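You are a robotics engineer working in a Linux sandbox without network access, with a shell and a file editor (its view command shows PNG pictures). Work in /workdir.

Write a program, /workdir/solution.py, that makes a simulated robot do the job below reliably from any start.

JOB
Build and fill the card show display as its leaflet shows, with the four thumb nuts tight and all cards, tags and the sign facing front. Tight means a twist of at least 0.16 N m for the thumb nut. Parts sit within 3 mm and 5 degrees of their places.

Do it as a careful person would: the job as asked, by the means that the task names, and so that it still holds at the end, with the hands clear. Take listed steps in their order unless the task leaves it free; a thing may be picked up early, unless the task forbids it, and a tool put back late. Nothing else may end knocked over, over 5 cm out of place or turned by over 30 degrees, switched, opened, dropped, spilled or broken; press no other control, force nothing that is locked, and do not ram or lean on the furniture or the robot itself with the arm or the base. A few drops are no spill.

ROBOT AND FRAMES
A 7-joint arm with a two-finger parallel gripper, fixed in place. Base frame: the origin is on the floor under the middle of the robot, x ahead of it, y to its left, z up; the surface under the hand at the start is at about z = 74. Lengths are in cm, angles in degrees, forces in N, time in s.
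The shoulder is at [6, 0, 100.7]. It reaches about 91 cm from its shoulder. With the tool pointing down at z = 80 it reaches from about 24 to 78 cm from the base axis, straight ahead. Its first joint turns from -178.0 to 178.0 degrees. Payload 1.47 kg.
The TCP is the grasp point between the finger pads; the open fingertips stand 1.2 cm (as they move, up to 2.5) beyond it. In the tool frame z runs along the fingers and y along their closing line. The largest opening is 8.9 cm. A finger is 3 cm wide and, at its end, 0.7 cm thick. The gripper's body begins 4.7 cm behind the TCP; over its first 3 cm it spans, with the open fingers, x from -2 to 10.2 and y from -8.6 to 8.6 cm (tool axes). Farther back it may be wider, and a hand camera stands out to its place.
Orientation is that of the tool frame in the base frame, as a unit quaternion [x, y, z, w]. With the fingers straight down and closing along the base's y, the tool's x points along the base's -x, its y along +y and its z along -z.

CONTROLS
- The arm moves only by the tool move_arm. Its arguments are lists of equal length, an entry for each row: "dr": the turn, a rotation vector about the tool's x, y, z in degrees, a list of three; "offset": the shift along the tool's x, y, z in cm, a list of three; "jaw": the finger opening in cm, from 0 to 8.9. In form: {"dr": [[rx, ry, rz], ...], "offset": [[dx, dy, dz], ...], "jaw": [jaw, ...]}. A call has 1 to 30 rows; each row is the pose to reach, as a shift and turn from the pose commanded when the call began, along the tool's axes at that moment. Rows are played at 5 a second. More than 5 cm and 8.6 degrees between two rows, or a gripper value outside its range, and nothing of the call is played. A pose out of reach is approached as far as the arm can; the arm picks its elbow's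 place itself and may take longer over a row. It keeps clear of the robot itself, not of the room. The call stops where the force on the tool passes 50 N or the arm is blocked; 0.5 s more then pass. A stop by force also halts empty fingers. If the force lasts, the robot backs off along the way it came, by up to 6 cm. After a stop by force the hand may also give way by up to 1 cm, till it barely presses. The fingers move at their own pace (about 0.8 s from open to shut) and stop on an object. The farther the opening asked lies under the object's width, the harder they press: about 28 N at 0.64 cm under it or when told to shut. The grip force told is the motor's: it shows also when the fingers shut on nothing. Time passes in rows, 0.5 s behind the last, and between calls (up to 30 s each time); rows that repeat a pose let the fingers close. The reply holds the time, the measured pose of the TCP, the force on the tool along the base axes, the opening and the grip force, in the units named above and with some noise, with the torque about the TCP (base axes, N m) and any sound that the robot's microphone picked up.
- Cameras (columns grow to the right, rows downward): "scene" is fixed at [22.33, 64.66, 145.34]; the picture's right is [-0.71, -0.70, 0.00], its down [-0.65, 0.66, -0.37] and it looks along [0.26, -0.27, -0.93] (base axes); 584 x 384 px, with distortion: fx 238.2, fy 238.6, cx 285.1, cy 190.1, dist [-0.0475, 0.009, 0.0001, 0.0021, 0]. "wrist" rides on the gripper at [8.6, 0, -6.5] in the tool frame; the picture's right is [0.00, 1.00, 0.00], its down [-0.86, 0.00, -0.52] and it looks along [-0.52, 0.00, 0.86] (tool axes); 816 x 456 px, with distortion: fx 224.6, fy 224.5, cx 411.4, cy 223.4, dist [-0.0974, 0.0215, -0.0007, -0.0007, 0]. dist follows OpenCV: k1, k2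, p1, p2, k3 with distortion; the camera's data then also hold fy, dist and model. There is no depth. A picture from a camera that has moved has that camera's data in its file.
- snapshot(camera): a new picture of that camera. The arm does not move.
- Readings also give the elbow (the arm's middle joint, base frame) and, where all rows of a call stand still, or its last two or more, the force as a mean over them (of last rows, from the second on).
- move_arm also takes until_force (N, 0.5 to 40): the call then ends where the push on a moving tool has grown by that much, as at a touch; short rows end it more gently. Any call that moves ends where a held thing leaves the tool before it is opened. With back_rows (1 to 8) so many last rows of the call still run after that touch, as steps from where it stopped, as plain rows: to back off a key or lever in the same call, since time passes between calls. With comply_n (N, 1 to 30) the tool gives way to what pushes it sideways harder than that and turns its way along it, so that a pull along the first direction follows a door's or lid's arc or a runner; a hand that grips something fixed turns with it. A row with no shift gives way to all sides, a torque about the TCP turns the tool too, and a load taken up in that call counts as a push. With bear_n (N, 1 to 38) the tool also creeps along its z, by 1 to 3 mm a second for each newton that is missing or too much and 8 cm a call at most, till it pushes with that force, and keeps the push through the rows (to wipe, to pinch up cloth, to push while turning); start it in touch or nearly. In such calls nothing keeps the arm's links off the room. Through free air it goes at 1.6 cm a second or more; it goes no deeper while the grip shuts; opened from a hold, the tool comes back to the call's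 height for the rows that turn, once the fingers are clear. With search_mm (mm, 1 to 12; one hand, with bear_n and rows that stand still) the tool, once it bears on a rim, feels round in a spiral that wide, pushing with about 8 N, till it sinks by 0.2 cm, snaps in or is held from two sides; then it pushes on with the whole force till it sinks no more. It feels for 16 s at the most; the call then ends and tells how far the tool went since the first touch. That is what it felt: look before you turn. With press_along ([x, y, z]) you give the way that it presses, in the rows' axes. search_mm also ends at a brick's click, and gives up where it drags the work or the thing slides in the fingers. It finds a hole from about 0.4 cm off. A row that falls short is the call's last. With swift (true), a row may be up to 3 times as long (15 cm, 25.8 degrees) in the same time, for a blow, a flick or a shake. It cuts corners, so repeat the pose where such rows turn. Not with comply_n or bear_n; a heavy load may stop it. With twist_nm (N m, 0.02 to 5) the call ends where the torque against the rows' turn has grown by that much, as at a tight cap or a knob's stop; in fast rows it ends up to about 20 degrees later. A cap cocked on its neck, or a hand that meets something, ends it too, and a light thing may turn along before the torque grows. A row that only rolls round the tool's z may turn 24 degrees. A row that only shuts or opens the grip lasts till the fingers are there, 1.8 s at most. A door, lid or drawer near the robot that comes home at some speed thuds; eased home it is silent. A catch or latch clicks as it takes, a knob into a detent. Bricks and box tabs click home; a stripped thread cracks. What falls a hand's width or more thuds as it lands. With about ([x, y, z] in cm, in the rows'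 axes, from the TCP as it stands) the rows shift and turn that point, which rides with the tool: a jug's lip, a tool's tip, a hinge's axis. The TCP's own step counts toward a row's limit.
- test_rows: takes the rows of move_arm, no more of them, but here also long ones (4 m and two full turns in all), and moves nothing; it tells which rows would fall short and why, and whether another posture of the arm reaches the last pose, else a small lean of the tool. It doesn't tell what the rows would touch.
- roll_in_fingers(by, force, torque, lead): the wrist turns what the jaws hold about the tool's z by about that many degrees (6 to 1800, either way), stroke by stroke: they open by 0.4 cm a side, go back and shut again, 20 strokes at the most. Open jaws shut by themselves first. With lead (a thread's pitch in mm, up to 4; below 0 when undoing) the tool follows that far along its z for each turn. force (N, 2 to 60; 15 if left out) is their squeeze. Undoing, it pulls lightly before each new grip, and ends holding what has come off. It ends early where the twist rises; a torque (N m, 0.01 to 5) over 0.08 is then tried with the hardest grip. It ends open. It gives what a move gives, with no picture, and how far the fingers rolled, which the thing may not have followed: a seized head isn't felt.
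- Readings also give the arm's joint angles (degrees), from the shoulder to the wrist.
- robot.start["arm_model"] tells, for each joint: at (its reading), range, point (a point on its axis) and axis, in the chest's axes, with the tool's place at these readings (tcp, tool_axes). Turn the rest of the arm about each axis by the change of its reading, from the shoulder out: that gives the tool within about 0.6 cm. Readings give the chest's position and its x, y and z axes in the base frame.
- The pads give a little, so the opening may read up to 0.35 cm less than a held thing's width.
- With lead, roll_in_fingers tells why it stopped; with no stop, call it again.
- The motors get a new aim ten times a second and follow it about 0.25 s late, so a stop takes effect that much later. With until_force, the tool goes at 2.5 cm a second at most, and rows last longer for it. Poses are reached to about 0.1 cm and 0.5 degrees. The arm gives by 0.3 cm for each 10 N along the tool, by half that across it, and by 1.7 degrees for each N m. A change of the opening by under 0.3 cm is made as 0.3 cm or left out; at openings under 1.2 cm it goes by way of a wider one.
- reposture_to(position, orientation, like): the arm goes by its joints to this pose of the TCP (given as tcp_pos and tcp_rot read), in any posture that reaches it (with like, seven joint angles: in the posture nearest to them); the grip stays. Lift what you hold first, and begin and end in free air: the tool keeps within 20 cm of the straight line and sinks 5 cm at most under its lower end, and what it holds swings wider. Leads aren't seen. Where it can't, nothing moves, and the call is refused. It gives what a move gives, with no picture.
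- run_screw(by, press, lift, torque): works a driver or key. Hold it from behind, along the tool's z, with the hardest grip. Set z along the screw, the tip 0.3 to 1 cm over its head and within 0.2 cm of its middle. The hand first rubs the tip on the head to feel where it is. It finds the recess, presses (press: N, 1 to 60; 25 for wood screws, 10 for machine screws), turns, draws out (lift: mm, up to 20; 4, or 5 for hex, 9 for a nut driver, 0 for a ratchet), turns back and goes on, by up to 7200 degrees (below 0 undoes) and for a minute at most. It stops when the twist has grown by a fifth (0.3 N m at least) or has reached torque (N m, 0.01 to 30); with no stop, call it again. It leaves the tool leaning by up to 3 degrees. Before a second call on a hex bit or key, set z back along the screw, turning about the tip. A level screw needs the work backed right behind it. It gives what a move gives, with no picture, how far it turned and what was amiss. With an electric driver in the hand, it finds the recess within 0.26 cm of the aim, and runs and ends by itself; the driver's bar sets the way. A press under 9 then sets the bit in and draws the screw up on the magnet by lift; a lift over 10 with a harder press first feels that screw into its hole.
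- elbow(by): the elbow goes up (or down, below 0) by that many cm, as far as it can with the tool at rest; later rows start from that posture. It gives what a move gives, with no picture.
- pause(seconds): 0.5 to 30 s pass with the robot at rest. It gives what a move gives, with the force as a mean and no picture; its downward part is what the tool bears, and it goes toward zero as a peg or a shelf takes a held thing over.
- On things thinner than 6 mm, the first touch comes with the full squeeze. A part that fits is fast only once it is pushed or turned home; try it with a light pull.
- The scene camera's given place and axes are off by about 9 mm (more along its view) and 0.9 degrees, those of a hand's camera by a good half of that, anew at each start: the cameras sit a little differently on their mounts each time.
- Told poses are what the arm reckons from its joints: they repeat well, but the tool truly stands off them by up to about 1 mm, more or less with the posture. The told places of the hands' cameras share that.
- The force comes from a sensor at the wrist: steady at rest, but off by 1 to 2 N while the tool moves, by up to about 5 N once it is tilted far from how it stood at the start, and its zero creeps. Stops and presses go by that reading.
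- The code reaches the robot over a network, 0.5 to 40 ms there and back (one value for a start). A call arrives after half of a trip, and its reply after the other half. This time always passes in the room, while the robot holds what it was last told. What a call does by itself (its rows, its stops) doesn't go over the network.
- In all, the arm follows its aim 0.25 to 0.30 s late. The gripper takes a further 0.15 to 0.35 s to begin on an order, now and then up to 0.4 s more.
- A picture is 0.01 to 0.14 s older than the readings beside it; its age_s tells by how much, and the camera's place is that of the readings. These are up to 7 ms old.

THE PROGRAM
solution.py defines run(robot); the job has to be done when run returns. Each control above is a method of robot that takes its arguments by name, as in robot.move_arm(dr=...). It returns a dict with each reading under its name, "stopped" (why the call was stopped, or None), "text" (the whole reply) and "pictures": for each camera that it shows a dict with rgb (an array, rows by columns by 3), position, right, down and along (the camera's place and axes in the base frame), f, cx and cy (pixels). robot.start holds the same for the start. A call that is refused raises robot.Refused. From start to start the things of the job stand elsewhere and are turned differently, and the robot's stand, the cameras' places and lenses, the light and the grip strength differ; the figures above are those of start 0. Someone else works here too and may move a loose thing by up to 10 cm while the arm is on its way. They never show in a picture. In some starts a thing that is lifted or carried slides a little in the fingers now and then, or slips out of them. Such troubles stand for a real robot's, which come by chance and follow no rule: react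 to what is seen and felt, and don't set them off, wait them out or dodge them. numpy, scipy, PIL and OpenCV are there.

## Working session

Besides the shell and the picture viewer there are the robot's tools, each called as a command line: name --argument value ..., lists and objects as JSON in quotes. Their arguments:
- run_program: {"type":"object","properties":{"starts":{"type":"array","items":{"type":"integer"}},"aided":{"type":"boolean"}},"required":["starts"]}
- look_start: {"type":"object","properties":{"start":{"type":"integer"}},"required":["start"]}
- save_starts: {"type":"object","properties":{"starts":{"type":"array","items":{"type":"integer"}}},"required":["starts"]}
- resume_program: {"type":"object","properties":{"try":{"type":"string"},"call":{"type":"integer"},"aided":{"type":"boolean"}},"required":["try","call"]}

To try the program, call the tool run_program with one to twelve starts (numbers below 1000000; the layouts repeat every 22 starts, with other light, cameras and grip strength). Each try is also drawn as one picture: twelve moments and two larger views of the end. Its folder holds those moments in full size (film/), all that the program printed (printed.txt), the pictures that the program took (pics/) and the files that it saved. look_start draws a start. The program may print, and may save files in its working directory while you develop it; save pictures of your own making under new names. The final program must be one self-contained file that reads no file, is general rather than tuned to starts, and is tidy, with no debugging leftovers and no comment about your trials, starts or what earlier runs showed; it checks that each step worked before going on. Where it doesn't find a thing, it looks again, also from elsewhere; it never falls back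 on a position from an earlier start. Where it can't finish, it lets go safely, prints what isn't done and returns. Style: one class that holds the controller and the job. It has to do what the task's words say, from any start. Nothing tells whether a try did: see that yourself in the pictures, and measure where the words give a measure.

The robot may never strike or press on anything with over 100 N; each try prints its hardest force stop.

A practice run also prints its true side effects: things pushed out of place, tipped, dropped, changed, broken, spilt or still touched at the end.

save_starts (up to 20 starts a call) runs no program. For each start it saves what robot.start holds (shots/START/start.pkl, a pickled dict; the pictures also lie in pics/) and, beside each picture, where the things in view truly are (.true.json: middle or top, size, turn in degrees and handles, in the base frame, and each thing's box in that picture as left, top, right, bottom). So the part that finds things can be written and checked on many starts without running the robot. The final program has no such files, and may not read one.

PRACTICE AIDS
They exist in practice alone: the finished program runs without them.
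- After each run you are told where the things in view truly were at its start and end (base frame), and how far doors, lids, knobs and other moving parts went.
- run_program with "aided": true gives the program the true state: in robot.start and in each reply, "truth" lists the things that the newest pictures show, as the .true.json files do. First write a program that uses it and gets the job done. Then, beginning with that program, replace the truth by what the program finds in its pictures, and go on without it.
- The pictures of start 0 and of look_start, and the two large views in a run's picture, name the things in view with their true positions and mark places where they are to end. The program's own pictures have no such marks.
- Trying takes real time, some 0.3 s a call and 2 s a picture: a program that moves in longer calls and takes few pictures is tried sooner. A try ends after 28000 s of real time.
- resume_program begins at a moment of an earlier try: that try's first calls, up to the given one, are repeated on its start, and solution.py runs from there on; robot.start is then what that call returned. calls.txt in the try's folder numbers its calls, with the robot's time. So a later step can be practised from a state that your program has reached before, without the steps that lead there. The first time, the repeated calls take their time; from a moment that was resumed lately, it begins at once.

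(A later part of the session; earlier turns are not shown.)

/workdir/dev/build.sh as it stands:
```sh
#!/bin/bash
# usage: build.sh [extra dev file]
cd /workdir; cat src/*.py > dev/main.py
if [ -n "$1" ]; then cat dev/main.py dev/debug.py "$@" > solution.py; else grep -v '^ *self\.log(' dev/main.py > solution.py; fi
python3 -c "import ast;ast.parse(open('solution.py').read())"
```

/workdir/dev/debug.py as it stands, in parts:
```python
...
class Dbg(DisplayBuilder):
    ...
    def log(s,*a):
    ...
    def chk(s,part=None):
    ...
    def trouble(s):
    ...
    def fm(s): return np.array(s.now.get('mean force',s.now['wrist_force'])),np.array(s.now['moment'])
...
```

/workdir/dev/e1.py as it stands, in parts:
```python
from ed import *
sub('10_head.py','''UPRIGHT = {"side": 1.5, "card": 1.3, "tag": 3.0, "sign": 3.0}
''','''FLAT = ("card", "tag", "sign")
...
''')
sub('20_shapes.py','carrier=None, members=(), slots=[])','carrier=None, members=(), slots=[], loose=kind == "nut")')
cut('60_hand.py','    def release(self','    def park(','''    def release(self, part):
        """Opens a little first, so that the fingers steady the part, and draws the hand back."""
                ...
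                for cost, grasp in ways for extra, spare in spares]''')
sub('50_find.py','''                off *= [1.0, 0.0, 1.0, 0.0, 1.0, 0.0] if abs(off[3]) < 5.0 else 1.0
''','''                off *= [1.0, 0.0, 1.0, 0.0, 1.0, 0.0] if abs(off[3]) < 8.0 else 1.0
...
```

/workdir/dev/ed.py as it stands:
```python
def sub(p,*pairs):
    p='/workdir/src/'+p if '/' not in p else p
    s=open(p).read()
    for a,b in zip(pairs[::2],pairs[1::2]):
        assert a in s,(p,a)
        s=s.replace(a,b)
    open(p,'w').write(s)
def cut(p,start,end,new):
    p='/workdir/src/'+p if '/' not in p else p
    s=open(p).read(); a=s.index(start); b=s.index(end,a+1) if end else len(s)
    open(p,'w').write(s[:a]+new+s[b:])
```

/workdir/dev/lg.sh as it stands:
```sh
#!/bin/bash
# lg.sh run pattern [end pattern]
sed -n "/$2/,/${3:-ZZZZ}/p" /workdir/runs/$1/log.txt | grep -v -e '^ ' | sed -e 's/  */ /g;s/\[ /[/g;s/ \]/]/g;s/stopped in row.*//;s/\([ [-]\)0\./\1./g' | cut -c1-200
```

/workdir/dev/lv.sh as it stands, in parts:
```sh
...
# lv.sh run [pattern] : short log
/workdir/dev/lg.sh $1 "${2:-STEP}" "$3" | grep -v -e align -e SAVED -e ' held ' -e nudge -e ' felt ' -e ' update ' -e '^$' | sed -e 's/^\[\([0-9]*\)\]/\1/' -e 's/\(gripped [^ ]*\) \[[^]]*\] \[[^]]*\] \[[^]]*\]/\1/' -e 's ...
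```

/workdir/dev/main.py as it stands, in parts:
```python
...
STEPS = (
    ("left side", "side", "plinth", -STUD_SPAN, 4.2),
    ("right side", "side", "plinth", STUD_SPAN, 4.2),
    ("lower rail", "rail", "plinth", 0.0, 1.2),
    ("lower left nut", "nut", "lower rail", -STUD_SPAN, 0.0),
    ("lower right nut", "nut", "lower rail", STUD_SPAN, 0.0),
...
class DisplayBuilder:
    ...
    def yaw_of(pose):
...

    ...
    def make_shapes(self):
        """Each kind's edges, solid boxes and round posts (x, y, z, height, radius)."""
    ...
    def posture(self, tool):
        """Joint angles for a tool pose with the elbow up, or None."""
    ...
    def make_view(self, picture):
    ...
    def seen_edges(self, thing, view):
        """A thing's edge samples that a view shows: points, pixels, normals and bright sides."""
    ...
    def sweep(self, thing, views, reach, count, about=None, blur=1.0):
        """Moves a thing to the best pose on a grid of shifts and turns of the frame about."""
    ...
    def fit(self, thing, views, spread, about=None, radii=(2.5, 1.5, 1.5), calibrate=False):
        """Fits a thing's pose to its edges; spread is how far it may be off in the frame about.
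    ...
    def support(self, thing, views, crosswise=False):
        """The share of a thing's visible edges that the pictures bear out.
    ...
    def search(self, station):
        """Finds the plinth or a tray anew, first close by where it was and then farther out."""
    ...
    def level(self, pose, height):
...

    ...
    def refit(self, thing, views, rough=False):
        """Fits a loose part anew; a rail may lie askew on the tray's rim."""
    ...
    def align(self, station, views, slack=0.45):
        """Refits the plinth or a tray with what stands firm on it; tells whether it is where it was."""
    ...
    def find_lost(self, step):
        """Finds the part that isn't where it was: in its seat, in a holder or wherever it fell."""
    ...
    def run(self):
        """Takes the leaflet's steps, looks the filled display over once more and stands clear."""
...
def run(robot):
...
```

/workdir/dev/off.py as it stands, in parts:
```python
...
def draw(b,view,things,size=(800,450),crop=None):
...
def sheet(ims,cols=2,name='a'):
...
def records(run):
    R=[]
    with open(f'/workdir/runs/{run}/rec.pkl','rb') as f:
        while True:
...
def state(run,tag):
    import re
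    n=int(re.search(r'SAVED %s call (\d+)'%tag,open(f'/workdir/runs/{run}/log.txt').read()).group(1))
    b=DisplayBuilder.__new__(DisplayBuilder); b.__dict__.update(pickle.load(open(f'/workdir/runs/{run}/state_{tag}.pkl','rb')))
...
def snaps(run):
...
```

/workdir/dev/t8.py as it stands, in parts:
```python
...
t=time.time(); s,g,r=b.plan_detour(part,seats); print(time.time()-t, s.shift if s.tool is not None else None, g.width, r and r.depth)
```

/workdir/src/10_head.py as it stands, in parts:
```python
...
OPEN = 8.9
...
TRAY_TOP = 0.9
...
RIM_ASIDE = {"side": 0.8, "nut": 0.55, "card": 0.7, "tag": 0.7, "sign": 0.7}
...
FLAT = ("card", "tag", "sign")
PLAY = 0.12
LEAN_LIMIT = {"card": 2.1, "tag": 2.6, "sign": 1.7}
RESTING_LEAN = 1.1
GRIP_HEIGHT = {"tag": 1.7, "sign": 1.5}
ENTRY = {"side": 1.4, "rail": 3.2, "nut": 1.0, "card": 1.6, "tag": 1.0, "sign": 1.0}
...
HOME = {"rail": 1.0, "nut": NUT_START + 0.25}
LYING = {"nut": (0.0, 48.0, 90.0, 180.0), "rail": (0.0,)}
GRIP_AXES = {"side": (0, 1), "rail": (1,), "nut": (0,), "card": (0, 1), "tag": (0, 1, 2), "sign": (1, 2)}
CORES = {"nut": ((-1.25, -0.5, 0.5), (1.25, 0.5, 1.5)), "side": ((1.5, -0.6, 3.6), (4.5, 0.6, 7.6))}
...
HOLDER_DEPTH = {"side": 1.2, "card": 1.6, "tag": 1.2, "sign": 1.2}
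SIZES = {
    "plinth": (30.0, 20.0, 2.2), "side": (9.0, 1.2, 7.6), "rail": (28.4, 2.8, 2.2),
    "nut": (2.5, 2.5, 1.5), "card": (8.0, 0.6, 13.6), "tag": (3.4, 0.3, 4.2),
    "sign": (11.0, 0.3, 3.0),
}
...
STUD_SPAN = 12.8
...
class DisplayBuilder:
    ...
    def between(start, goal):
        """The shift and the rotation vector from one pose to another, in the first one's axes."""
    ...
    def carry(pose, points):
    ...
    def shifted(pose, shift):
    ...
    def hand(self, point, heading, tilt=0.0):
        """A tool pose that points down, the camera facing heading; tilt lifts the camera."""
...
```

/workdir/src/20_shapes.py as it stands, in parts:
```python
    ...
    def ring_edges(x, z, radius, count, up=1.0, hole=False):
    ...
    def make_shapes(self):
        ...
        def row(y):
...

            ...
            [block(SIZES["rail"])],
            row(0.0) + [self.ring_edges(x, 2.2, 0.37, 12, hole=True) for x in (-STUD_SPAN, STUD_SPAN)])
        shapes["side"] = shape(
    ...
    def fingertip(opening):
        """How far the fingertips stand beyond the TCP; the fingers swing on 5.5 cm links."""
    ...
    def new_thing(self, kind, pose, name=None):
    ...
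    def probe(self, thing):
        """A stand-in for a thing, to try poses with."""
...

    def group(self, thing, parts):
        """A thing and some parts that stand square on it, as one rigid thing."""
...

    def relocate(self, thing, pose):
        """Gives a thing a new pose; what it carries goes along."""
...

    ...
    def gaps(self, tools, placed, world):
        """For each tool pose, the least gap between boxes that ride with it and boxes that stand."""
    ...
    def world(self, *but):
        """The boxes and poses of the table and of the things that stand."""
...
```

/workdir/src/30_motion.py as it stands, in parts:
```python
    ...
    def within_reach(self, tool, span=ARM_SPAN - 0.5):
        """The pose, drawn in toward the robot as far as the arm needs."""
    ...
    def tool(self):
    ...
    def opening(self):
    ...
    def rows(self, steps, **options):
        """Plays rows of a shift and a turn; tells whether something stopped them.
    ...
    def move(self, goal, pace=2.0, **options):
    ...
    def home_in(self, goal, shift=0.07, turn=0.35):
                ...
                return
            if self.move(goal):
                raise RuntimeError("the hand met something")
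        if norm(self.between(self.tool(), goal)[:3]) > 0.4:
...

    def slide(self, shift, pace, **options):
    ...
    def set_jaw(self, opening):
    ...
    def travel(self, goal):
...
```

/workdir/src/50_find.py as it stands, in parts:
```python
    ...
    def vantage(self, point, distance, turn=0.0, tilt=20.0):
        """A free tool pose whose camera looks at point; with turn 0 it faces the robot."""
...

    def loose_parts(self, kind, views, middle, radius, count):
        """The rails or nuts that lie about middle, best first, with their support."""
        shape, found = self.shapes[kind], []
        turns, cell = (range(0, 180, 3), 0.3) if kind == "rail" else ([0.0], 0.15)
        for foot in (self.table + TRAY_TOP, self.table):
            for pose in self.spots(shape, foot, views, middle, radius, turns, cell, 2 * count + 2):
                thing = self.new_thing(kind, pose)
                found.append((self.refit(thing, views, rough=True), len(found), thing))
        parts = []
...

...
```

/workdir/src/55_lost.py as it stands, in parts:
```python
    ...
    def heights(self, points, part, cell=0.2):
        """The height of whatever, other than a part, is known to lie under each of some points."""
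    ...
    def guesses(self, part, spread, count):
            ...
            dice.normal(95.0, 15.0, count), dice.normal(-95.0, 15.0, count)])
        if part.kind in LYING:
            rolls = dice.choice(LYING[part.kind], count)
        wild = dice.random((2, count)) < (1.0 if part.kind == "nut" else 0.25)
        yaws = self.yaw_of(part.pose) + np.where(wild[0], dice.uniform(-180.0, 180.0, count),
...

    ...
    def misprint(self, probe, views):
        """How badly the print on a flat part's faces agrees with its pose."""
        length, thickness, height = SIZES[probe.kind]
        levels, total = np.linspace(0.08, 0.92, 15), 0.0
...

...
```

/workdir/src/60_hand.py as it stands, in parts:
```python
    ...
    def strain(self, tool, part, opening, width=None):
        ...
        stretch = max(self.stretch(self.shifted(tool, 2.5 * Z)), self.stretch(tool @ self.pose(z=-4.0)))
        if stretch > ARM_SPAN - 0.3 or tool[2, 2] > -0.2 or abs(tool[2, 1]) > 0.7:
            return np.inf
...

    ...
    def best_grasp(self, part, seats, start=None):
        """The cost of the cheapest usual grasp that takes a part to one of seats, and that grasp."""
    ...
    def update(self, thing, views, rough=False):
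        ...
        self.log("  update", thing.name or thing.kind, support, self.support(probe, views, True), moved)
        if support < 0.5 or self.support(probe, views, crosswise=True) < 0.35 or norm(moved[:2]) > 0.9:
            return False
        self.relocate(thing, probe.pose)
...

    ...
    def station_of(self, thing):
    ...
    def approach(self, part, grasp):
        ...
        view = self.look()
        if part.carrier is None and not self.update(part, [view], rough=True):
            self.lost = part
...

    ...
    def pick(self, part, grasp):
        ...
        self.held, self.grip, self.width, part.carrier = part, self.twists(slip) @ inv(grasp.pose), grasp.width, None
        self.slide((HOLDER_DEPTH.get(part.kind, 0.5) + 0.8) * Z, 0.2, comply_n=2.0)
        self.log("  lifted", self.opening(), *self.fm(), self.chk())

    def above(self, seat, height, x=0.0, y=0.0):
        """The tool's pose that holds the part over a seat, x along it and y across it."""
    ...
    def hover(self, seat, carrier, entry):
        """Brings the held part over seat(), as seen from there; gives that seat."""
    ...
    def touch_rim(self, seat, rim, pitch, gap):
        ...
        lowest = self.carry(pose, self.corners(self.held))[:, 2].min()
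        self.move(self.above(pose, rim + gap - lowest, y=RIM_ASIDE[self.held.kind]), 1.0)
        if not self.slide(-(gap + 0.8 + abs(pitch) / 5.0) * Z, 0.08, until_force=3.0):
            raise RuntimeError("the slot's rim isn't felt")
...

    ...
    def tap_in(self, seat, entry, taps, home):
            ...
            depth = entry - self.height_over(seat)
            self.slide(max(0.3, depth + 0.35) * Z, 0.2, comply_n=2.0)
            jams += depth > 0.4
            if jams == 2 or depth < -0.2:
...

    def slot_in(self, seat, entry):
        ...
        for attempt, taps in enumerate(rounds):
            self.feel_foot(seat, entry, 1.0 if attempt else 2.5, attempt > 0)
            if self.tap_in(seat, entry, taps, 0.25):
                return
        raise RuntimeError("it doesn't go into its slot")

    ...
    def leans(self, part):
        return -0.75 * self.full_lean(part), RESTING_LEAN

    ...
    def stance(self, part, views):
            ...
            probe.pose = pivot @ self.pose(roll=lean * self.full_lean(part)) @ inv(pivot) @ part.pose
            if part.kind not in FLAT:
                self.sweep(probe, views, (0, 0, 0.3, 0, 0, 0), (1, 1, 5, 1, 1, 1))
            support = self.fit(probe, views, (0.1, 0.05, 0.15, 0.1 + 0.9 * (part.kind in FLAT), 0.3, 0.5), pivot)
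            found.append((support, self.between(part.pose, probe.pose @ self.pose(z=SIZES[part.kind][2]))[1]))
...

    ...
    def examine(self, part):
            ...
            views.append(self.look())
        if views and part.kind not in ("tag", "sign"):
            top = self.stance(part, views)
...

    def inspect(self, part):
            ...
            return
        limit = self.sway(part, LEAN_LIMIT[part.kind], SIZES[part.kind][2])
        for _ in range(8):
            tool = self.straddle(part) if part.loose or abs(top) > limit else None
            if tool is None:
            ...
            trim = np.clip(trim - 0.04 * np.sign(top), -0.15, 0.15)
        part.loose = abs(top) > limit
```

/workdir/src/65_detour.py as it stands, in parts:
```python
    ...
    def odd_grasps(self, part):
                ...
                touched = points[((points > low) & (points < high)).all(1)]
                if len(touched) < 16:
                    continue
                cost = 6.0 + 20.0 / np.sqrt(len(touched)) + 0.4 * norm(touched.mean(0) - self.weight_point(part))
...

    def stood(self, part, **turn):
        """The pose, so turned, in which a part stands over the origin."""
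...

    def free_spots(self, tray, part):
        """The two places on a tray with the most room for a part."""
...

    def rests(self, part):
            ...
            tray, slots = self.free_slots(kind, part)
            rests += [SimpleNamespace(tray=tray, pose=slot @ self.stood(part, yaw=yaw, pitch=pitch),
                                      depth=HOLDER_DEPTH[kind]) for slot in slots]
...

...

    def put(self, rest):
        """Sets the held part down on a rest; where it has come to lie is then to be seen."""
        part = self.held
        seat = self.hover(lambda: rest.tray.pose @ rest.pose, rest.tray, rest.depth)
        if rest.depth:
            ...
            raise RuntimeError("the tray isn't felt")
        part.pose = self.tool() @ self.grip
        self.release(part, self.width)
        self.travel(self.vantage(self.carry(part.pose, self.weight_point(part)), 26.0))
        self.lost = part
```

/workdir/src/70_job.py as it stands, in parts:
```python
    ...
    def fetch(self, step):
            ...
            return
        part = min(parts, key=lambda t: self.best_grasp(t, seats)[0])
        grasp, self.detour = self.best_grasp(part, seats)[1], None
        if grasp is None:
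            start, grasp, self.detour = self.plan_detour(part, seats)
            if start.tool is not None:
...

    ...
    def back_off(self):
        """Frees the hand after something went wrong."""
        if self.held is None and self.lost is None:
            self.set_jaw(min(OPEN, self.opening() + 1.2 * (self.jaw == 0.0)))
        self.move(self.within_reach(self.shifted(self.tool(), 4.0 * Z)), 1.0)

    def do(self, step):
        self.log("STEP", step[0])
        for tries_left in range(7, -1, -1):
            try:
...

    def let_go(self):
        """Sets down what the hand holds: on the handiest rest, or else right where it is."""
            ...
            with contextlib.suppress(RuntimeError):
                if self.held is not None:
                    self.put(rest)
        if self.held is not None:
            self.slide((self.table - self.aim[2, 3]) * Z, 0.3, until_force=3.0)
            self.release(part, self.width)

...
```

```bash
cd /workdir; cat > /tmp/e.py <<'E'
import sys; sys.path.insert(0,'/workdir/dev')
from ed import *
sub('10_head.py',
'''LEAN_LIMIT = {"card": 2.1, "tag": 2.6, "sign": 1.7}
RESTING_LEAN = 1.1
''','''GOOD_LEAN = {"card": 1.15, "tag": 2.6, "sign": 1.7}
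LEAN_LIMIT = {"card": 2.1, "tag": 2.6, "sign": 1.7}
RESTING_LEAN = {"card": 0.1, "tag": 1.1, "sign": 1.1}
''',
'"rail": (0.0,)}\nGRIP','"rail": (0.0, 90.0, -90.0, 180.0)}\nGRIP')
cut('20_shapes.py','    def group(self, thing, parts):','    def relocate(','''    def joined(self, placed):
        """One shape from some (shape, pose) pairs that stand square to each other."""
        edges, boxes, posts = [], [], []
        for shape, pose in placed:
            turned = (shape.edges[:, 3:12].reshape(-1, 3, 3) @ pose[:3, :3].T).reshape(-1, 9)
            edges.append(np.c_[self.carry(pose, shape.edges[:, :3]), turned, shape.edges[:, 12:]])
            boxes.append(np.sort(self.carry(pose, shape.boxes), axis=1))
            posts.append(np.c_[self.carry(pose, shape.posts[:, :3]), shape.posts[:, 3:]])
        return SimpleNamespace(edges=np.vstack(edges), boxes=np.vstack(boxes), posts=np.vstack(posts))

    def group(self, thing, parts):
        """A thing and some parts on it, as one rigid thing."""
        whole = self.new_thing(thing.kind, thing.pose)
        whole.members = [thing] + parts
        whole.shape = self.joined([(member.shape, inv(thing.pose) @ member.pose) for member in whole.members])
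        return whole

    def stood(self, kind, **turn):
        """The pose, so turned, in which a kind of part stands over the origin."""
        pose = self.pose(**turn)
        points = self.carry(pose, self.shapes[kind].edges[:, :3])
        return self.shifted(pose, -np.r_[(points.min(0) + points.max(0))[:2] / 2, points[:, 2].min()])

''')
sub('20_shapes.py','''            row(0.0) + [self.ring_edges(x, 2.2, 0.37, 12, hole=True) for x in (-STUD_SPAN, STUD_SPAN)])''',
'''            row(0.0) + [self.ring_edges(x, z, 0.37, 12, up, True)
                        for x in (-STUD_SPAN, STUD_SPAN) for z, up in ((2.2, 1.0), (0.0, -1.0))])''')
sub('30_motion.py','''            if self.move(goal):
                raise RuntimeError("the hand met something")''','''            if self.move(goal, until_force=7.0):
                raise RuntimeError("the hand met something")''')
sub('50_find.py','''    def loose_parts(self, kind, views, middle, radius, count):
        """The rails or nuts that lie about middle, best first, with their support."""
        shape, found = self.shapes[kind], []
''','''    def loose_parts(self, kind, views, middle, radius, count, roll=0.0):
        """The rails or nuts that lie about middle, rolled over that far, best first."""
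        lying, found = self.stood(kind, roll=roll), []
        shape = self.joined([(self.shapes[kind], lying)])
''','thing = self.new_thing(kind, pose)\n                found','thing = self.new_thing(kind, pose @ lying)\n                found')
sub('55_lost.py','''            if part.kind in LYING:
                hints += [other.pose for other in self.loose_parts(part.kind, views, point, 5.0 + 2.0 * spread, 1)]
''','''            for roll in {"rail": LYING["rail"], "nut": (0.0,)}.get(part.kind, ()):
                hints += [t.pose for t in self.loose_parts(part.kind, views, point, 12.0 + 2.0 * spread, 1, roll)]
''',
'''        """How badly the print on a flat part's faces agrees with its pose."""
''','''        """How badly a rail's slots, or the print on a flat part's faces, agree with its pose."""
        if probe.kind == "rail":
            return (0.4 - self.support(probe, views)) * sum(len(self.seen_edges(probe, view)[0]) for view in views)
''',
'''        if part.kind not in FLAT:
            return pose
''','''        if part.kind == "side":
            return pose
''')
sub('60_hand.py',
'abs(tool[2, 1]) > 0.7:','abs(tool[2, 1]) > (0.9 if part.kind == "rail" else 0.7):',
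'''        if support < 0.5 or self.support(probe, views, crosswise=True) < 0.35 or norm(moved[:2]) > 0.9:
''','''        if (support < (0.35 if thing.kind == "nut" else 0.5) or norm(moved[:2]) > 0.9
                or self.support(probe, views, crosswise=True) < 0.35):
''',
'''        self.slide((HOLDER_DEPTH.get(part.kind, 0.5) + 0.8) * Z, 0.2, comply_n=2.0)
        self.log("  lifted", self.opening(), *self.fm(), self.chk())
''','''        self.draw_out(HOLDER_DEPTH.get(part.kind, 0.5) + 0.8)
        self.log("  lifted", self.opening(), *self.fm(), self.chk())

    def draw_out(self, height):
        """Lifts the held part straight up. Where it binds the hand gives way, and at last lets go."""
        top = self.aim[2, 3] + height
        for _ in range(4):
            if not self.slide((top - self.aim[2, 3]) * Z, 0.2, comply_n=2.0, until_force=4.0):
                return
            self.log("  binds", top - self.aim[2, 3], *self.fm())
            self.rows(np.zeros((5, 6)), comply_n=2.0)
        self.drop_hold()
        raise RuntimeError("it is stuck")

    def drop_hold(self):
        """Lets the held part go where it is; how it comes to lie is then to be seen."""
        part, self.held.pose = self.held, self.tool() @ self.grip
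        self.release(part, self.width)
        self.lost = part
''',
'''        self.move(self.above(pose, rim + gap - lowest, y=RIM_ASIDE[self.held.kind]), 1.0)
''','''        if self.move(self.above(pose, rim + gap - lowest, y=RIM_ASIDE[self.held.kind]), 1.0, until_force=6.0):
            raise RuntimeError("it met something")
''',
'''            self.slide(max(0.3, depth + 0.35) * Z, 0.2, comply_n=2.0)
''','''            self.draw_out(max(0.3, depth + 0.35))
''',
'''            self.feel_foot(seat, entry, 1.0 if attempt else 2.5, attempt > 0)
            if self.tap_in(seat, entry, taps, 0.25):
                return
''','''            self.feel_foot(seat, entry, 2.5, attempt > 0)
            if self.tap_in(seat, entry, taps, 0.25):
                return
            self.draw_out(2.2)
''',
'return -0.75 * self.full_lean(part), RESTING_LEAN','return -0.75 * self.full_lean(part), RESTING_LEAN[part.kind]',
'''        limit = self.sway(part, LEAN_LIMIT[part.kind], SIZES[part.kind][2])
        for _ in range(8):
''','''        for lean in [GOOD_LEAN[part.kind]] * 4 + [LEAN_LIMIT[part.kind]] * 5:
            limit = self.sway(part, lean, SIZES[part.kind][2])
''','''        part.loose = abs(top) > limit''','''        part.loose = abs(top) > self.sway(part, LEAN_LIMIT[part.kind], SIZES[part.kind][2])''')
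cut('65_detour.py','    def stood(','    def free_spots','')
sub('65_detour.py','self.stood(part, ','self.stood(part.kind, ',
'''                if len(touched) < 16:
''','''                if len(touched) < 16 or part.kind == "nut" and np.ptp(touched[:, 1]) < 0.85:
''',
'''        part = self.held
        seat = self.hover(lambda: rest.tray''','''        seat = self.hover(lambda: rest.tray''',
'''        part.pose = self.tool() @ self.grip
        self.release(part, self.width)
        self.travel(self.vantage(self.carry(part.pose, self.weight_point(part)), 26.0))
        self.lost = part
''','''        self.drop_hold()
''',
'''    def put(self, rest):''','''    def plan_tipping(self, rail):
        """A grasp, and a rest past the tipping point, that roll a rail on its side or back onward."""
        quarters = round(np.degrees(np.arctan2(*rail.pose[2, 1:3])) / 90.0)
        lying, tray = self.stood("rail", roll=90.0 * quarters), self.named["kit tray"]
        width, height = SIZES["rail"][1:][::(-1) ** abs(quarters)]
        grasps = [SimpleNamespace(cost=abs(x), width=width, opening=width + 1.0, pose=inv(lying)
                                  @ self.hand((x, 0.0, height - 1.1 + self.fingertip(width)), heading))
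                  for x in (0.0, 2.5, -2.5) for heading in (0.0, 180.0)]
        for grasp in grasps:
            grasp.cost += self.detour_strain(rail, rail.pose, grasp)
        line, options = np.outer(np.linspace(-14.0, 14.0, 15), X), []
        for way, yaw, x in itertools.product({1: (-1.0,), -1: (1.0,)}.get(quarters, (1.0, -1.0)),
                                             (90.0, -90.0), np.arange(-11.5, 11.6, 0.5)):
            edge = self.pose(x, yaw=yaw)
            edge[2, 3] = self.heights(self.carry(tray.pose @ edge, line), rail).max() - tray.pose[2, 3]
            tilted, fallen = (edge @ self.pose(roll=way * angle) @ self.pose(y=way * width / 2) @ lying
                              for angle in (np.degrees(np.arctan2(width, height)) + 7.0, 90.0))
            ends = [self.shifted(tray.pose @ pose, 0.6 * Z) for pose in (tilted, fallen)]
            if edge[2, 3] < 2.2 and self.gaps(ends, [(rail.shape.boxes, np.eye(4))], self.world(rail)).min() > 0.4:
                under = self.heights(self.carry(tray.pose @ edge, line - way * (height / 2 + 0.7) * Y), rail)
                fee = 5.0 * (edge[2, 3] - TRAY_TOP) + 10.0 * (under.max() < tray.pose[2, 3] + edge[2, 3] - 0.3)
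                options += [(grasp.cost + fee + self.detour_strain(rail, tray.pose @ tilted, grasp), grasp, tilted)
                            for grasp in sorted(grasps, key=lambda grasp: grasp.cost)[:3]]
        cost, grasp, pose = min(options, key=lambda option: option[0], default=(np.inf, None, None))
        if np.isinf(cost):
            raise RuntimeError("it can't be rolled upright")
        self.log("  tipping", quarters, cost, self.between(np.eye(4), pose), sum(np.isfinite(o[0]) for o in options))
        return grasp, SimpleNamespace(tray=tray, pose=pose, depth=0.0)

    def put(self, rest):''')
sub('70_job.py','''        part = min(parts, key=lambda t: self.best_grasp(t, seats)[0])
        grasp, self.detour = self.best_grasp(part, seats)[1], None
        if grasp is None:
''','''        plinth = self.named["plinth"].pose
        in_the_way = [t for t in parts if (np.abs(self.between(plinth, t.pose)[:2]) < (15.0, 10.0)).all()]
        part = min(in_the_way or parts, key=lambda t: self.best_grasp(t, seats)[0])
        grasp, self.detour = self.best_grasp(part, seats)[1], None
        if kind == "rail" and part.pose[2, 2] < 0.7:
            grasp, self.detour = self.plan_tipping(part)
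        elif grasp is None:
''',
'''        if self.held is None and self.lost is None:
            self.set_jaw(min(OPEN, self.opening() + 1.2 * (self.jaw == 0.0)))
        self.move(''','''        if self.held is not None:
            return self.draw_out(self.within_reach(self.shifted(self.aim, 4.0 * Z))[2, 3] - self.aim[2, 3])
        if self.lost is None:
            self.set_jaw(min(OPEN, self.opening() + 1.2 * (self.jaw == 0.0)))
        self.move(''')
sub('70_job.py','return self.draw_out(self.within_reach(self.shifted(self.aim, 4.0 * Z))[2, 3] - self.aim[2, 3])','return self.draw_out(4.0)')
cut('70_job.py','        for tries_left in','    def let_go','''        for tries in range(10):
            try:
                if tries:
                    self.back_off()
                return self.attempt(step)
            except RuntimeError as trouble:
                self.log("RETRY", trouble, self.trouble())
                reason = trouble
        raise RuntimeError(f"at the {step[0]}, {reason}")

''')
sub('70_job.py','''            self.slide((self.table - self.aim[2, 3]) * Z, 0.3, until_force=3.0)
            self.release(part, self.width)''','''            self.slide((self.table - self.aim[2, 3]) * Z, 0.3, until_force=3.0)
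            self.drop_hold()''')
E
python3 /tmp/e.py; grep -n "stopped" runs/028_start12[3-7]/calls.log | sed 's/.*stopped in row [0-9]*: //' | cut -c1-90 | sort | uniq -c | sort -rn | head; cat dev/t6.py dev/t8.py
```

```text
    261 the force on the tool changed by as much as was asked; the commanded pose now lies on the 
     20 the torque grew by the amount asked; the commanded pose is now the measured one
      2 the held thing left the tool; the commanded pose is now the measured one
      1 runs/028_start127/calls.log:345:345 roll_in_fingers attempt {'by': 1800.0, 'force': 15.0, 
      1 runs/028_start127/calls.log:276:276 roll_in_fingers attempt {'by': 1800.0, 'force': 15.0, 
      1 runs/028_start127/calls.log:220:220 roll_in_fingers attempt {'by': 1800.0, 'force': 15.0, 
      1 runs/028_start127/calls.log:184:184 roll_in_fingers attempt {'by': 1800.0, 'force': 15.0, 
      1 runs/028_start126/calls.log:291:291 roll_in_fingers attempt {'by': 1800.0, 'force': 15.0, 
      1 runs/028_start126/calls.log:250:250 roll_in_fingers attempt {'by': 1800.0, 'force': 15.0, 
      1 runs/028_start126/calls.log:193:193 roll_in_fingers attempt {'by': 1800.0, 'force': 15.0, 
from t1 import *
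WORD={'side':'stepped','rail':'rail','nut':'nut','card':'card slab','tag':'tag','sign':'sign'}
only=sys.argv[2].split(',') if len(sys.argv)>2 else None
for s in sys.argv[1].split(','):
    extra=[]
    for k,b,views in cases('021_start%s'%s):
        b.shapes=b.make_shapes(); b.dice=np.random.default_rng(1); L=[]; b.log=lambda *a:L.append(a)
        for t in b.things: t.shape=b.shapes[t.kind]
        p=b.lost
        if only and p.kind not in only: continue
        b.things+=extra
        for kind in STATIONS:
            if norm(b.named[kind].pose[:2,3]-p.pose[:2,3])<25: b.align(b.named[kind],views,1.2)
        t0=time.time(); sup,q=b.likeliest(p,views,5.0,[]); t1=time.time()
        p.pose=b.turned_right(p,b.bedded(p,q.pose),views); b.lost=None; p.carrier=None
        c=b.carry(p.pose,np.array([0,0,q.shape.boxes[:,1,2].max()/2]))
        T=[t for v in views for t in v.truth if WORD[p.kind] in t['name']]; t=min(T,key=lambda t:norm(np.array(t['centre'])-c),default=None)
        pr=[l[1] for l in L if l[0]=='  print']
        print(s,k,p.kind,'%.0fs sup %.2f'%(t1-t0,sup),'tilt %.0f yaw %.0f'%(np.degrees(np.arccos(p.pose[2,2])),b.yaw_of(p.pose)),'|',t and (np.round(np.array(t['centre'])-c,1),t['tilt'],t['yaw']),*pr,end=' ')
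        extra.append(b.new_thing(p.kind,p.pose))
        if p.kind=='sign': b.things=[t for t in b.things if t.kind!='tag']
        if p.kind=='card': b.things=[t for t in b.things if t.kind not in('tag','sign')]
        st={'side':STEPS[0],'tag':STEPS[8],'sign':STEPS[11],'card':STEPS[12]}.get(p.kind); seats=[b.seat(st)] if st else []
        c,g=b.best_grasp(p,seats)
        if g is not None: print('usual %.1f'%c); continue
        try: st,g,r=b.plan_detour(p,seats); p.pose=st.pose; print(st.tool is not None and st.shift,end=''); print('%.0fs'%(time.time()-t1),L[-1][1],str(L[-1][2]).replace('np.float64','').replace('np.int64','').replace('(','').replace(')',''),'depth',r.depth,'lean',*[int(np.degrees(np.arcsin(-x[2,0]))) for x in (p.pose@g.pose,r.pose@g.pose)])
        except RuntimeError as e: print('%.0fs'%(time.time()-t1),e)
from off import *
b=state('023_start108','found18'); part=[t for t in b.things if t.kind=='sign'][0]; tray=b.named['card tray']
seats=b.twins('sign',b.seat(STEPS[11]))
t=time.time(); s,g,r=b.plan_detour(part,seats); print(time.time()-t, s.shift if s.tool is not None else None, g.width, r and r.depth)
```

```bash
cd /workdir; cat > /tmp/e.py <<'E'
import sys; sys.path.insert(0,'/workdir/dev')
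from ed import *
sub('60_hand.py','''        self.release(part, self.width)
        self.lost = part
''','''        self.release(part, self.width)
        self.travel(self.vantage(self.carry(part.pose, self.weight_point(part)), 26.0))
        self.lost = part
''')
E
python3 /tmp/e.py; cat > dev/t9.py <<'E'
from off import *
import glob,re
from multiprocessing import Pool
def job(run):
    out=[]
    log=open(f'/workdir/runs/{run}/log.txt').read()
    want={}
    for st in STEPS[:8]:
        m=re.search(r'SAVED %s call (\d+)'%st[0].replace(' ','_'),log)
        if m: want[int(m[1])]=st
    for b,v in snaps(run):
        if v.n in want:
            b.log=lambda *a:None
            p=b.named[want[v.n][0]]; b.align(b.station_of(p),[v],0.3)
            q=b.probe(p); s0=b.fit(q,[v],(0.1,0.05,0.15,0.1,0.3,0.5))
            r=[]
            for dz in (0.7,1.4):
                q=b.probe(p); q.pose=b.shifted(p.pose,dz*Z); b.sweep(q,[v],(0.6*(p.kind=='side'),0.15,0.35,0,2.0*(p.kind=='rail'),0),(9,3,5,1,5,1)); r.append(b.fit(q,[v],(0.1,0.05,0.1,0.1,0.3,0.5)))
            out.append('%s %.2f/%.2f/%.2f'%(p.kind[0],s0,*r))
    return run[4:]+' '+' '.join(out)
runs=[os.path.basename(d) for d in sorted(glob.glob('/workdir/runs/02[478]_*')) if os.path.exists(d+'/rec.pkl')]
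with Pool(6) as P:
    for l in P.map(job,runs): print(l)
E
cd dev; nproc; OMP_NUM_THREADS=1 python3 t9.py
```

```text
2
start114 s 0.73/0.60/0.41 s 0.57/0.57/0.39 r 0.89/0.88/0.46 n 0.77/0.72/0.30 n 0.83/0.81/0.27 r 0.91/0.76/0.29 n 0.84/0.84/0.33 n 0.84/0.83/0.34
start115 s 0.79/0.79/0.66 s 0.75/0.75/0.70 r 0.95/0.94/0.56 n 0.88/0.83/0.31 n 0.90/0.76/0.28 r 0.97/0.86/0.40 n 0.91/0.19/0.33 n 0.90/0.33/0.28
start116 s 0.79/0.73/0.66 s 0.60/0.59/0.60 r 0.81/0.79/0.57 n 0.83/0.80/0.30 n 0.84/0.80/0.31 r 0.88/0.85/0.59 n 0.88/0.34/0.33 n 0.82/0.75/0.28
start117 s 0.70/0.62/0.57 s 0.77/0.74/0.55 r 0.90/0.90/0.76 n 0.91/0.82/0.29 n 0.91/0.82/0.31 r 0.93/0.94/0.78 n 0.81/0.82/0.25 n 0.81/0.81/0.29
start118 s 0.73/0.68/0.63 s 0.58/0.61/0.59 r 0.93/0.89/0.80 n 0.85/0.86/0.25 n 0.84/0.84/0.33 r 0.84/0.83/0.69 n 0.79/0.73/0.33 n 0.89/0.85/0.33
start120 s 0.78/0.75/0.71 s 0.72/0.67/0.61 r 0.89/0.89/0.59 n 0.86/0.86/0.25 n 0.84/0.84/0.30 r 0.91/0.81/0.56 n 0.95/0.89/0.28 n 0.95/0.88/0.36
start121 s 0.70/0.69/0.70 s 0.79/0.77/0.65
start122 s 0.71/0.72/0.56 s 0.81/0.70/0.62 r 0.82/0.82/0.43 n 0.93/0.86/0.30 n 0.88/0.86/0.30 r 0.89/0.68/0.34 n 0.98/0.36/0.31 n 0.81/0.81/0.28
start123 s 0.60/0.63/0.55 s 0.67/0.66/0.66 r 0.98/0.86/0.65 n 0.91/0.86/0.28 n 0.84/0.84/0.27 r 0.95/0.91/0.62 n 0.93/0.86/0.33 n 0.83/0.84/0.27
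start124 s 0.69/0.69/0.63 s 0.72/0.65/0.54 r 0.88/0.89/0.44 n 0.95/0.79/0.24 n 0.86/0.84/0.28 r 0.94/0.90/0.48 n 0.92/0.86/0.28 n 0.86/0.81/0.28
start125 s 0.78/0.75/0.76 s 0.57/0.54/0.49 r 0.85/0.85/0.55 n 0.84/0.84/0.31 n 0.84/0.87/0.29 r 0.87/0.78/0.62 n 0.93/0.86/0.33 n 0.85/0.85/0.39
start126 s 0.76/0.71/0.60 s 0.72/0.71/0.56 r 0.92/0.76/0.47 n 0.84/0.87/0.27 n 0.93/0.82/0.28 r 0.92/0.87/0.50 n 0.86/0.83/0.25 n 0.87/0.89/0.37
start127 s 0.78/0.76/0.71 s 0.62/0.59/0.55 r 0.90/0.91/0.47 n 0.86/0.83/0.28 n 0.93/0.86/0.33 r 0.89/0.79/0.59 n 0.95/0.83/0.27 n 0.90/0.81/0.34
start128 s 0.71/0.70/0.62 s 0.76/0.79/0.73 r 0.91/0.90/0.54 n 0.86/0.83/0.33 n 0.83/0.83/0.27
start129 s 0.68/0.68/0.56 s 0.60/0.58/0.53
start130 s 0.82/0.81/0.66 s 0.76/0.72/0.58 r 0.99/0.97/0.55 n 0.83/0.83/0.31 n 0.93/0.86/0.28 r 0.94/0.76/0.46 n 0.83/0.83/0.28 n 0.90/0.84/0.34
start131 s 0.68/0.62/0.49 s 0.59/0.48/0.46 r 0.94/0.93/0.54 n 0.81/0.79/0.28 n 0.82/0.24/0.22 r 0.93/0.92/0.58 n 0.89/0.19/0.24 n 0.83/0.81/0.29
start132 s 0.79/0.77/0.63 s 0.81/0.79/0.66 r 0.77/0.74/0.49 n 0.90/0.81/0.23 n 0.86/0.86/0.28 r 0.83/0.78/0.45 n 0.93/0.84/0.34 n 0.90/0.78/0.31
```

```bash
cd /workdir; sed -i 's/if views and part.kind not in ("tag", "sign"):/if views and part.kind not in ("side", "tag", "sign"):/' src/60_hand.py; cat > dev/t10.py <<'E'
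from off import *
import copy
for run,tag,ns in (('028_start128','retry2',(229,232,235,239,242,245)),('028_start129','retry1',(104,107,110,114,117,120)),('028_start128','retry1',None),('028_start130','retry1',None)):
    b=state(run,tag); b.shapes=b.make_shapes()
    for t in b.things: t.shape=b.shapes[t.kind]
    n0=int(__import__('re').search(r'SAVED %s call (\d+)'%tag,open(f'/workdir/runs/{run}/log.txt').read()).group(1))
    V=[v for _,v in snaps(run) if v.n>n0][:6]
    for v in V: v.held=None
    b.view=V[0]; it=iter(V); b.view_of=lambda *a: next(it); b.sights=lambda *a: V[3:]
    p=b.lost; t0=time.time()
    try: b.find_lost(STEPS[2])
    except StopIteration: print('not in first pass'); continue
    print(run,'%.0fs'%(time.time()-t0),b.carry(p.pose,1.1*Z),b.yaw_of(p.pose),p.pose[2,:3],[(t['centre'],t['yaw'],t['tilt']) for t in V[4].truth if 'rail' in t['name']])
    if p.pose[2,2]<.7:
        t0=time.time(); g,r=b.plan_tipping(p); print(time.time()-t0,(r.tray.pose@r.pose@g.pose)[:3],b.posture(r.tray.pose@r.pose@g.pose))
        p.pose=b.level(b.pose(*b.carry(p.pose,1.1*Z),b.yaw_of(p.pose)),b.table)@b.stood('rail',roll=180)
        try: g,r=b.plan_tipping(p); print((r.tray.pose@r.pose@g.pose)[:3],b.posture(r.tray.pose@r.pose@g.pose))
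        except RuntimeError as e: print(e)
E
cd dev; python3 t10.py 2>&1 | grep -v align | cut -c1-220
```

```text
Traceback (most recent call last):
  File "/workdir/dev/t10.py", line 4, in <module>
    b=state(run,tag); b.shapes=b.make_shapes()
  File "/workdir/dev/off.py", line 60, in state
    n=int(re.search(r'SAVED %s call (\d+)'%tag,open(f'/workdir/runs/{run}/log.txt').read()).group(1))
          ^^^^^^^^^^^^^^^^^^^^^^^^^^^^^^^^^^^^^^^^^^^^^^^^^^^^^^^^^^^^^^^^^^^^^^^^^^^^^^^^^^^^^^^
AttributeError: 'NoneType' object has no attribute 'group'
```

```bash
cd /workdir; grep -h "SAVED [rf][eo][tu]" runs/028_start128/log.txt | head -4; sed -i "s/('028_start128','retry2'/('028_start128','retry3'/" dev/t10.py; cd dev; python3 t10.py 2>&1 | grep -v align | cut -c1-220
```

```text
[98] SAVED retry1 call 47
[137] SAVED found2 call 67
[330] SAVED retry3 call 174
[433] SAVED found4 call 217
LOST rail [ 47.83 -30.44  76.08]
loose rail [0.99 0.99 0.99 0.93 0.93 0.82 0.28 0.28]
loose rail [0.66 0.6  0.59 0.52 0.5  0.49 0.48 0.37]
loose rail [0.75 0.64 0.53 0.53 0.44 0.38 0.3  0.28]
loose rail [0.99 0.99 0.99 0.9  0.89 0.65 0.64 0.62]
  likeliest 1.68/0.93/0 1.49/0.89/179 1.25/0.66/109 1.14/0.61/0 0.78/0.44/104
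  likeliest 1.69/0.97/0 1.68/0.97/0 1.67/0.97/0 1.66/0.97/0 1.43/0.96/179
  print [-668.62 -358.79 -668.61 -358.78]
  found 0.97 0 
028_start128 13s [ 44.09 -50.94  75.08] 92.41314397119058 [0. 0. 1.] [([46.7, -19.7, 76.0], -1.0, 0), ([44.0, -51.0, 75.1], 92.0, 0)]
LOST rail [ 46.27 -46.81  76.1 ]
loose rail [0.94 0.91 0.91 0.61 0.61 0.45 0.39 0.2 ]
loose rail [0.65 0.65 0.64 0.56 0.55 0.51 0.46 0.  ]
loose rail [0.75 0.71 0.64 0.59 0.57 0.46 0.43 0.3 ]
loose rail [0.91 0.89 0.86 0.61 0.53 0.53 0.51 0.39]
  likeliest 1.47/0.76/93 1.44/0.71/92 1.42/0.71/91 1.40/0.67/92 1.39/0.68/92
  likeliest 1.25/0.76/90 1.25/0.76/90 1.18/0.74/89 1.16/0.74/89 1.16/0.73/89
  print [-346.43 -266.63 -346.37 -266.57]
  found 0.76 89 
028_start129 13s [ 45.43 -49.79  75.41] 170.6084567286306 [0. 1. 0.] [([45.1, -35.4, 76.0], 1.0, 0), ([45.4, -49.8, 75.4], 171.0, 90)]
  tipping 1 2.27 [10.51  0.    1.94 35.05 35.05 84.96] 29
0.291461706161499 [[  1.     0.01   0.01  45.15]
 [  0.02  -0.7   -0.71 -40.47]
 [  0.     0.71  -0.7   78.72]] [-38.57  26.49  -0.09 121.41 -91.12  33.13  41.78]
  tipping 2 9.93 [ -2.16  -0.     4.45 -91.53  91.53 -51.62] 14
[[  1.     0.01   0.02  44.94]
 [  0.02  -0.52  -0.86 -27.83]
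 [  0.     0.86  -0.52  79.16]] [-16.2   21.79   0.   134.67 -91.87  54.99  62.36]
LOST side [ 56.91 -17.28  78.78]
Traceback (most recent call last):
  File "/workdir/dev/t10.py", line 11, in <module>
    try: b.find_lost(STEPS[2])
         ~~~~~~~~~~~^^^^^^^^^^
  File "/workdir/dev/main.py", line 1298, in find_lost
    hints = [self.seat(step)] + [tray.pose @ slot for slot in slots]
             ~~~~~~~~~^^^^^^
  File "/workdir/dev/main.py", line 1402, in seat
    left, right = (self.stud(side, name.split()[0]) for side in ("left", "right"))
    ^^^^^^^^^^^
  File "/workdir/dev/main.py", line 1402, in <genexpr>
    left, right = (self.stud(side, name.split()[0]) for side in ("left", "right"))
                   ~~~~~~~~~^^^^^^^^^^^^^^^^^^^^^^^
  File "/workdir/dev/main.py", line 1393, in stud
    return self.carry(self.named[side + " side"].pose, np.array([x, 0.0, z]))
                      ~~~~~~~~~~^^^^^^^^^^^^^^^^
KeyError: 'left side'
```

```bash
cd /workdir; dev/rs.sh 028_start129 retry1 "b.back_off(); b.find_lost(STEPS[2]); p=[t for t in b.things if t.kind=='rail' and t.pose[2,2]<.7][0]; m=b.pose(z=1.1); p.pose=p.pose@m@b.pose(roll=180)@inv(m); g,b.detour=b.plan_tipping(p); b.pick(p,g); b.put(b.detour); b.find_lost(STEPS[2]); b.save('back'); o=[t for t in b.things if t.kind=='rail' and t is not p][0]; o.name='x'; go(2)"
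```

```text
resume 028_start129 at 100
[191] SAVED retry1 call 100
100 190.8 s move_arm
```

resume_program --try "028_start129" --call 100 --aided true

```text
start 129: the program ran to its end; ended at 244 s after 23 calls; force stops 0; side effects: none; picture: runs/029_start129/film.png
truly, at the start (base frame, cm): display plinth middle [44.3, -4.0, 75.1], turned -173.0 degrees; slotted rail middle [45.1, -35.4, 76.0], turned 1.0 degrees; slotted rail middle [44.6, -50.6, 75.1], turned 163.0 degrees; stepped side middle [38.0, -29.4, 80.3], turned -89.0 degrees; stepped side middle [52.0, -29.1, 80.3], turned -89.0 degrees; red card slab middle [47.4, 35.9, 81.7], turned -91.0 degrees; blue card slab middle [33.6, 36.2, 81.7], turned -91.0 degrees; yellow card slab middle [56.6, 35.8, 81.7], turned -91.0 degrees; green card slab middle [42.8, 36.0, 81.7], turned -91.0 degrees; purple card slab middle [52.0, 35.9, 81.7], turned -91.0 degrees; orange card slab middle [38.2, 36.1, 81.7], turned -91.0 degrees; white price tag middle [39.3, 24.1, 77.0], turned -91.0 degrees; pink price tag middle [45.3, 24.0, 77.0], turned -91.0 degrees; teal price tag middle [33.3, 24.2, 77.0], turned -91.0 degrees; display sign middle [53.3, 24.0, 76.4], turned -91.0 degrees; thumb nut middle [34.9, -22.9, 75.6], turned 91.0 degrees
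truly, at the end (base frame, cm): display plinth middle [44.3, -4.0, 75.1], turned -173.0 degrees; slotted rail middle [45.1, -35.4, 76.0], turned 1.0 degrees; slotted rail middle [45.4, -49.8, 75.4], turned 171.0 degrees; stepped side middle [32.1, -9.8, 80.2], turned -173.0 degrees; stepped side middle [57.5, -6.6, 80.2], turned -173.0 degrees; red card slab middle [47.4, 35.9, 81.7], turned -91.0 degrees; blue card slab middle [33.6, 36.2, 81.7], turned -91.0 degrees; yellow card slab middle [56.6, 35.8, 81.7], turned -91.0 degrees; green card slab middle [42.8, 36.0, 81.7], turned -91.0 degrees; purple card slab middle [52.0, 35.9, 81.7], turned -91.0 degrees; orange card slab middle [38.2, 36.1, 81.7], turned -91.0 degrees; white price tag middle [39.3, 24.1, 77.0], turned -91.0 degrees; pink price tag middle [45.3, 24.0, 77.0], turned -91.0 degrees; teal price tag middle [33.3, 24.2, 77.0], turned -91.0 degrees; display sign middle [53.3, 24.0, 76.4], turned -91.0 degrees; thumb nut middle [34.9, -22.9, 75.6], turned 91.0 degrees
 in pick
    self.approach(part, grasp)
    ~~~~~~~~~~~~~^^^^^^^^^^^^^
  File "solution.py", line 1457, in approach
    raise RuntimeError("it isn't where it was")
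RuntimeError: it isn't where it was
```

```bash
cd /workdir; dev/lg.sh 029_start129 LOST | cut -c1-180
```

```text
[192] LOST rail [46.27 -46.81 76.1]
[210] align kit tray .855 .883 [-.02 .03 -.01 .06 -.15 .05]
[210] loose rail [.97 .94 .91 .62 .39 .27 .24 .23]
[210] loose rail [.97 .64 .62 .62 .59 .57 .51 .48]
[210] loose rail [.97 .79 .75 .58 .58 .58 .42 .42]
[210] loose rail [.95 .94 .93 .61 .6 .55 .48 .42]
[210] likeliest 1.52/0.79/93 1.51/0.81/93 1.46/0.75/93 1.42/0.70/91 1.42/0.70/91
[236] likeliest 1.20/0.76/90 .94/0.51/89 .92/0.51/89 .87/0.36/105 .87/0.34/105
[236] print [-230.83 -136.43 -230.77 -136.37]
[236] found .757 90 T:-.1 -.0 -.1 tilt 90 !!
[236] SAVED found2 call 20
[236] tipping -1 1.716 [10.51 -. 1.93 -35.05 35.05 -84.96] 37
[236] pick None [. -2.8 1.1] [. -. 1.] 2.2 3.2
[244] update rail .932 1.0 [1.14 .03 -.07 -5.75 -.23 .19]
[244] FAIL Traceback (most recent call last):
RuntimeError: it isn't where it was
```

```bash
cd /workdir; cat > /tmp/a.py <<'E'
import sys; sys.path.insert(0,'/workdir/dev')
from off import *
b=state('029_start129','found2')
import pickle
R=records('029_start129'); r=[x[2] for x in R[1:] if x[0]=='snapshot'][-1]; b.now=[x[2] for x in R[1:] if 'tcp_pos' in x[2]][-1]
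v=b.make_view(r['pictures']['wrist'])
p=[t for t in b.things if t.kind=='rail' and t.pose[2,2]<.7][0]
ims=[draw(b,v,[p],(700,400),'all')]
for flip in (0,180):
    q=b.probe(p); m=b.pose(z=1.1); q.pose=p.pose@m@b.pose(roll=flip)@inv(m); p0=q.pose; s=b.refit(q,[v],True); print(s,b.between(p0,q.pose))
ims.append(draw(b,v,[q],(700,400)))
sheet(ims)
E
python3 /tmp/a.py | cut -c1-250
```

```text
0.922077922077922 [ 1.11 -0.23  0.   -2.52  0.2  -0.01]
0.9318181818181818 [ 1.14  0.03 -0.07 -5.75 -0.23  0.19]
```

View /workdir/view/a.png

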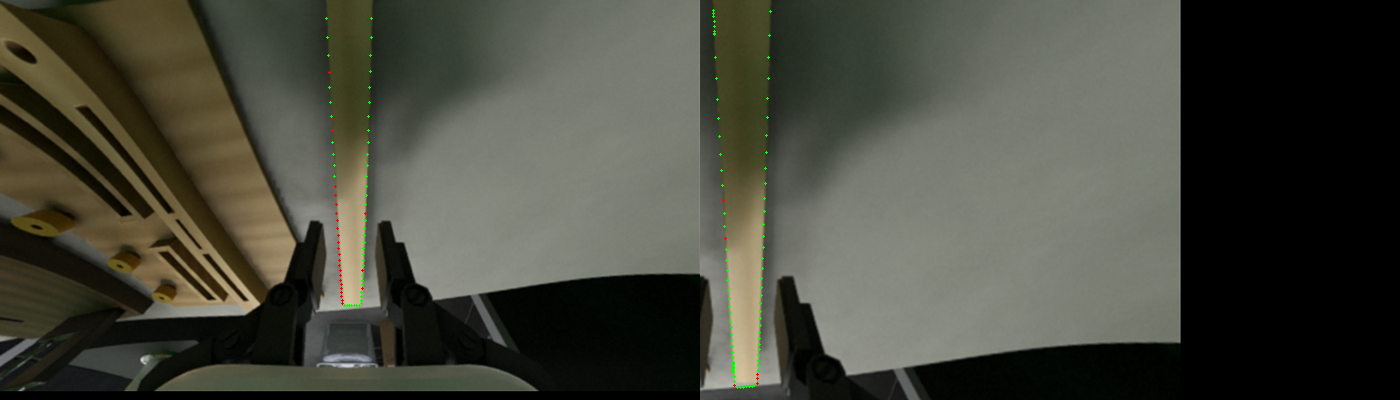

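```bash
cd /workdir; sed -i 's/if part.carrier is None and not self.update(part, \[view\], rough=True):/if part.carrier is None and not self.update(part, [view], rough=part.pose[2, 2] > 0.7):/' src/60_hand.py; dev/build.sh dev/r2.py
```

```text
(no output)
```

resume_program --try "028_start129" --call 100 --aided true

```text
start 129: the program ran to its end; ended at 248 s after 20 calls; force stops 0; side effects: none; picture: runs/030_start129/film.png
truly, at the start (base frame, cm): display plinth middle [44.3, -4.0, 75.1], turned -173.0 degrees; slotted rail middle [45.1, -35.4, 76.0], turned 1.0 degrees; slotted rail middle [44.6, -50.6, 75.1], turned 163.0 degrees; stepped side middle [38.0, -29.4, 80.3], turned -89.0 degrees; stepped side middle [52.0, -29.1, 80.3], turned -89.0 degrees; red card slab middle [47.4, 35.9, 81.7], turned -91.0 degrees; blue card slab middle [33.6, 36.2, 81.7], turned -91.0 degrees; yellow card slab middle [56.6, 35.8, 81.7], turned -91.0 degrees; green card slab middle [42.8, 36.0, 81.7], turned -91.0 degrees; purple card slab middle [52.0, 35.9, 81.7], turned -91.0 degrees; orange card slab middle [38.2, 36.1, 81.7], turned -91.0 degrees; white price tag middle [39.3, 24.1, 77.0], turned -91.0 degrees; pink price tag middle [45.3, 24.0, 77.0], turned -91.0 degrees; teal price tag middle [33.3, 24.2, 77.0], turned -91.0 degrees; display sign middle [53.3, 24.0, 76.4], turned -91.0 degrees; thumb nut middle [34.9, -22.9, 75.6], turned 91.0 degrees
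truly, at the end (base frame, cm): display plinth middle [44.3, -4.0, 75.1], turned -173.0 degrees; slotted rail middle [45.1, -35.4, 76.0], turned 1.0 degrees; slotted rail middle [26.5, 17.3, 75.1], turned 123.0 degrees; stepped side middle [32.1, -9.8, 80.2], turned -173.0 degrees; stepped side middle [57.5, -6.6, 80.2], turned -173.0 degrees; red card slab middle [47.4, 35.9, 81.7], turned -91.0 degrees; blue card slab middle [33.6, 36.2, 81.7], turned -91.0 degrees; yellow card slab middle [56.6, 35.8, 81.7], turned -91.0 degrees; green card slab middle [42.8, 36.0, 81.7], turned -91.0 degrees; purple card slab middle [52.0, 35.9, 81.7], turned -91.0 degrees; orange card slab middle [38.2, 36.1, 81.7], turned -91.0 degrees; white price tag middle [39.3, 24.1, 77.0], turned -91.0 degrees; pink price tag middle [45.3, 23.5, 77.4], turned -91.0 degrees; teal price tag middle [33.4, 24.3, 77.0], turned -92.0 degrees; display sign middle [53.3, 24.0, 76.4], turned -91.0 degrees; thumb nut middle [34.9, -22.9, 75.6], turned 91.0 degrees
gs if t.kind=='rail' and t is not p][0]; o.name='x'; go(2)
                                           ~~~~~~~~~~~~~~~~~~~~~~~~~~~~~~~~~~~~~~~~~~~~~~~~~~~~~~~~~~^^^
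IndexError: list index out of range
```

```bash
cd /workdir; dev/lg.sh 030_start129 LOST | grep -v -e 'loose rail' -e SAVED -e align | cut -c1-150
```

```text
[201] LOST rail [46.27 -46.81 76.1]
[222] likeliest .71/0.69/178 .68/0.61/0 .53/0.23/102 .52/0.29/99 .51/0.29/98
[248] likeliest .70/0.62/0 .65/0.63/179 .64/0.63/179 .33/0.19/89 .29/0.19/88
[248] print [-337.79 -220.36 -337.84 -220.41]
[248] found .624 0 T:-2.6 .1 -.0 tilt 0 !!
[248] FAIL Traceback (most recent call last):
IndexError: list index out of range
```

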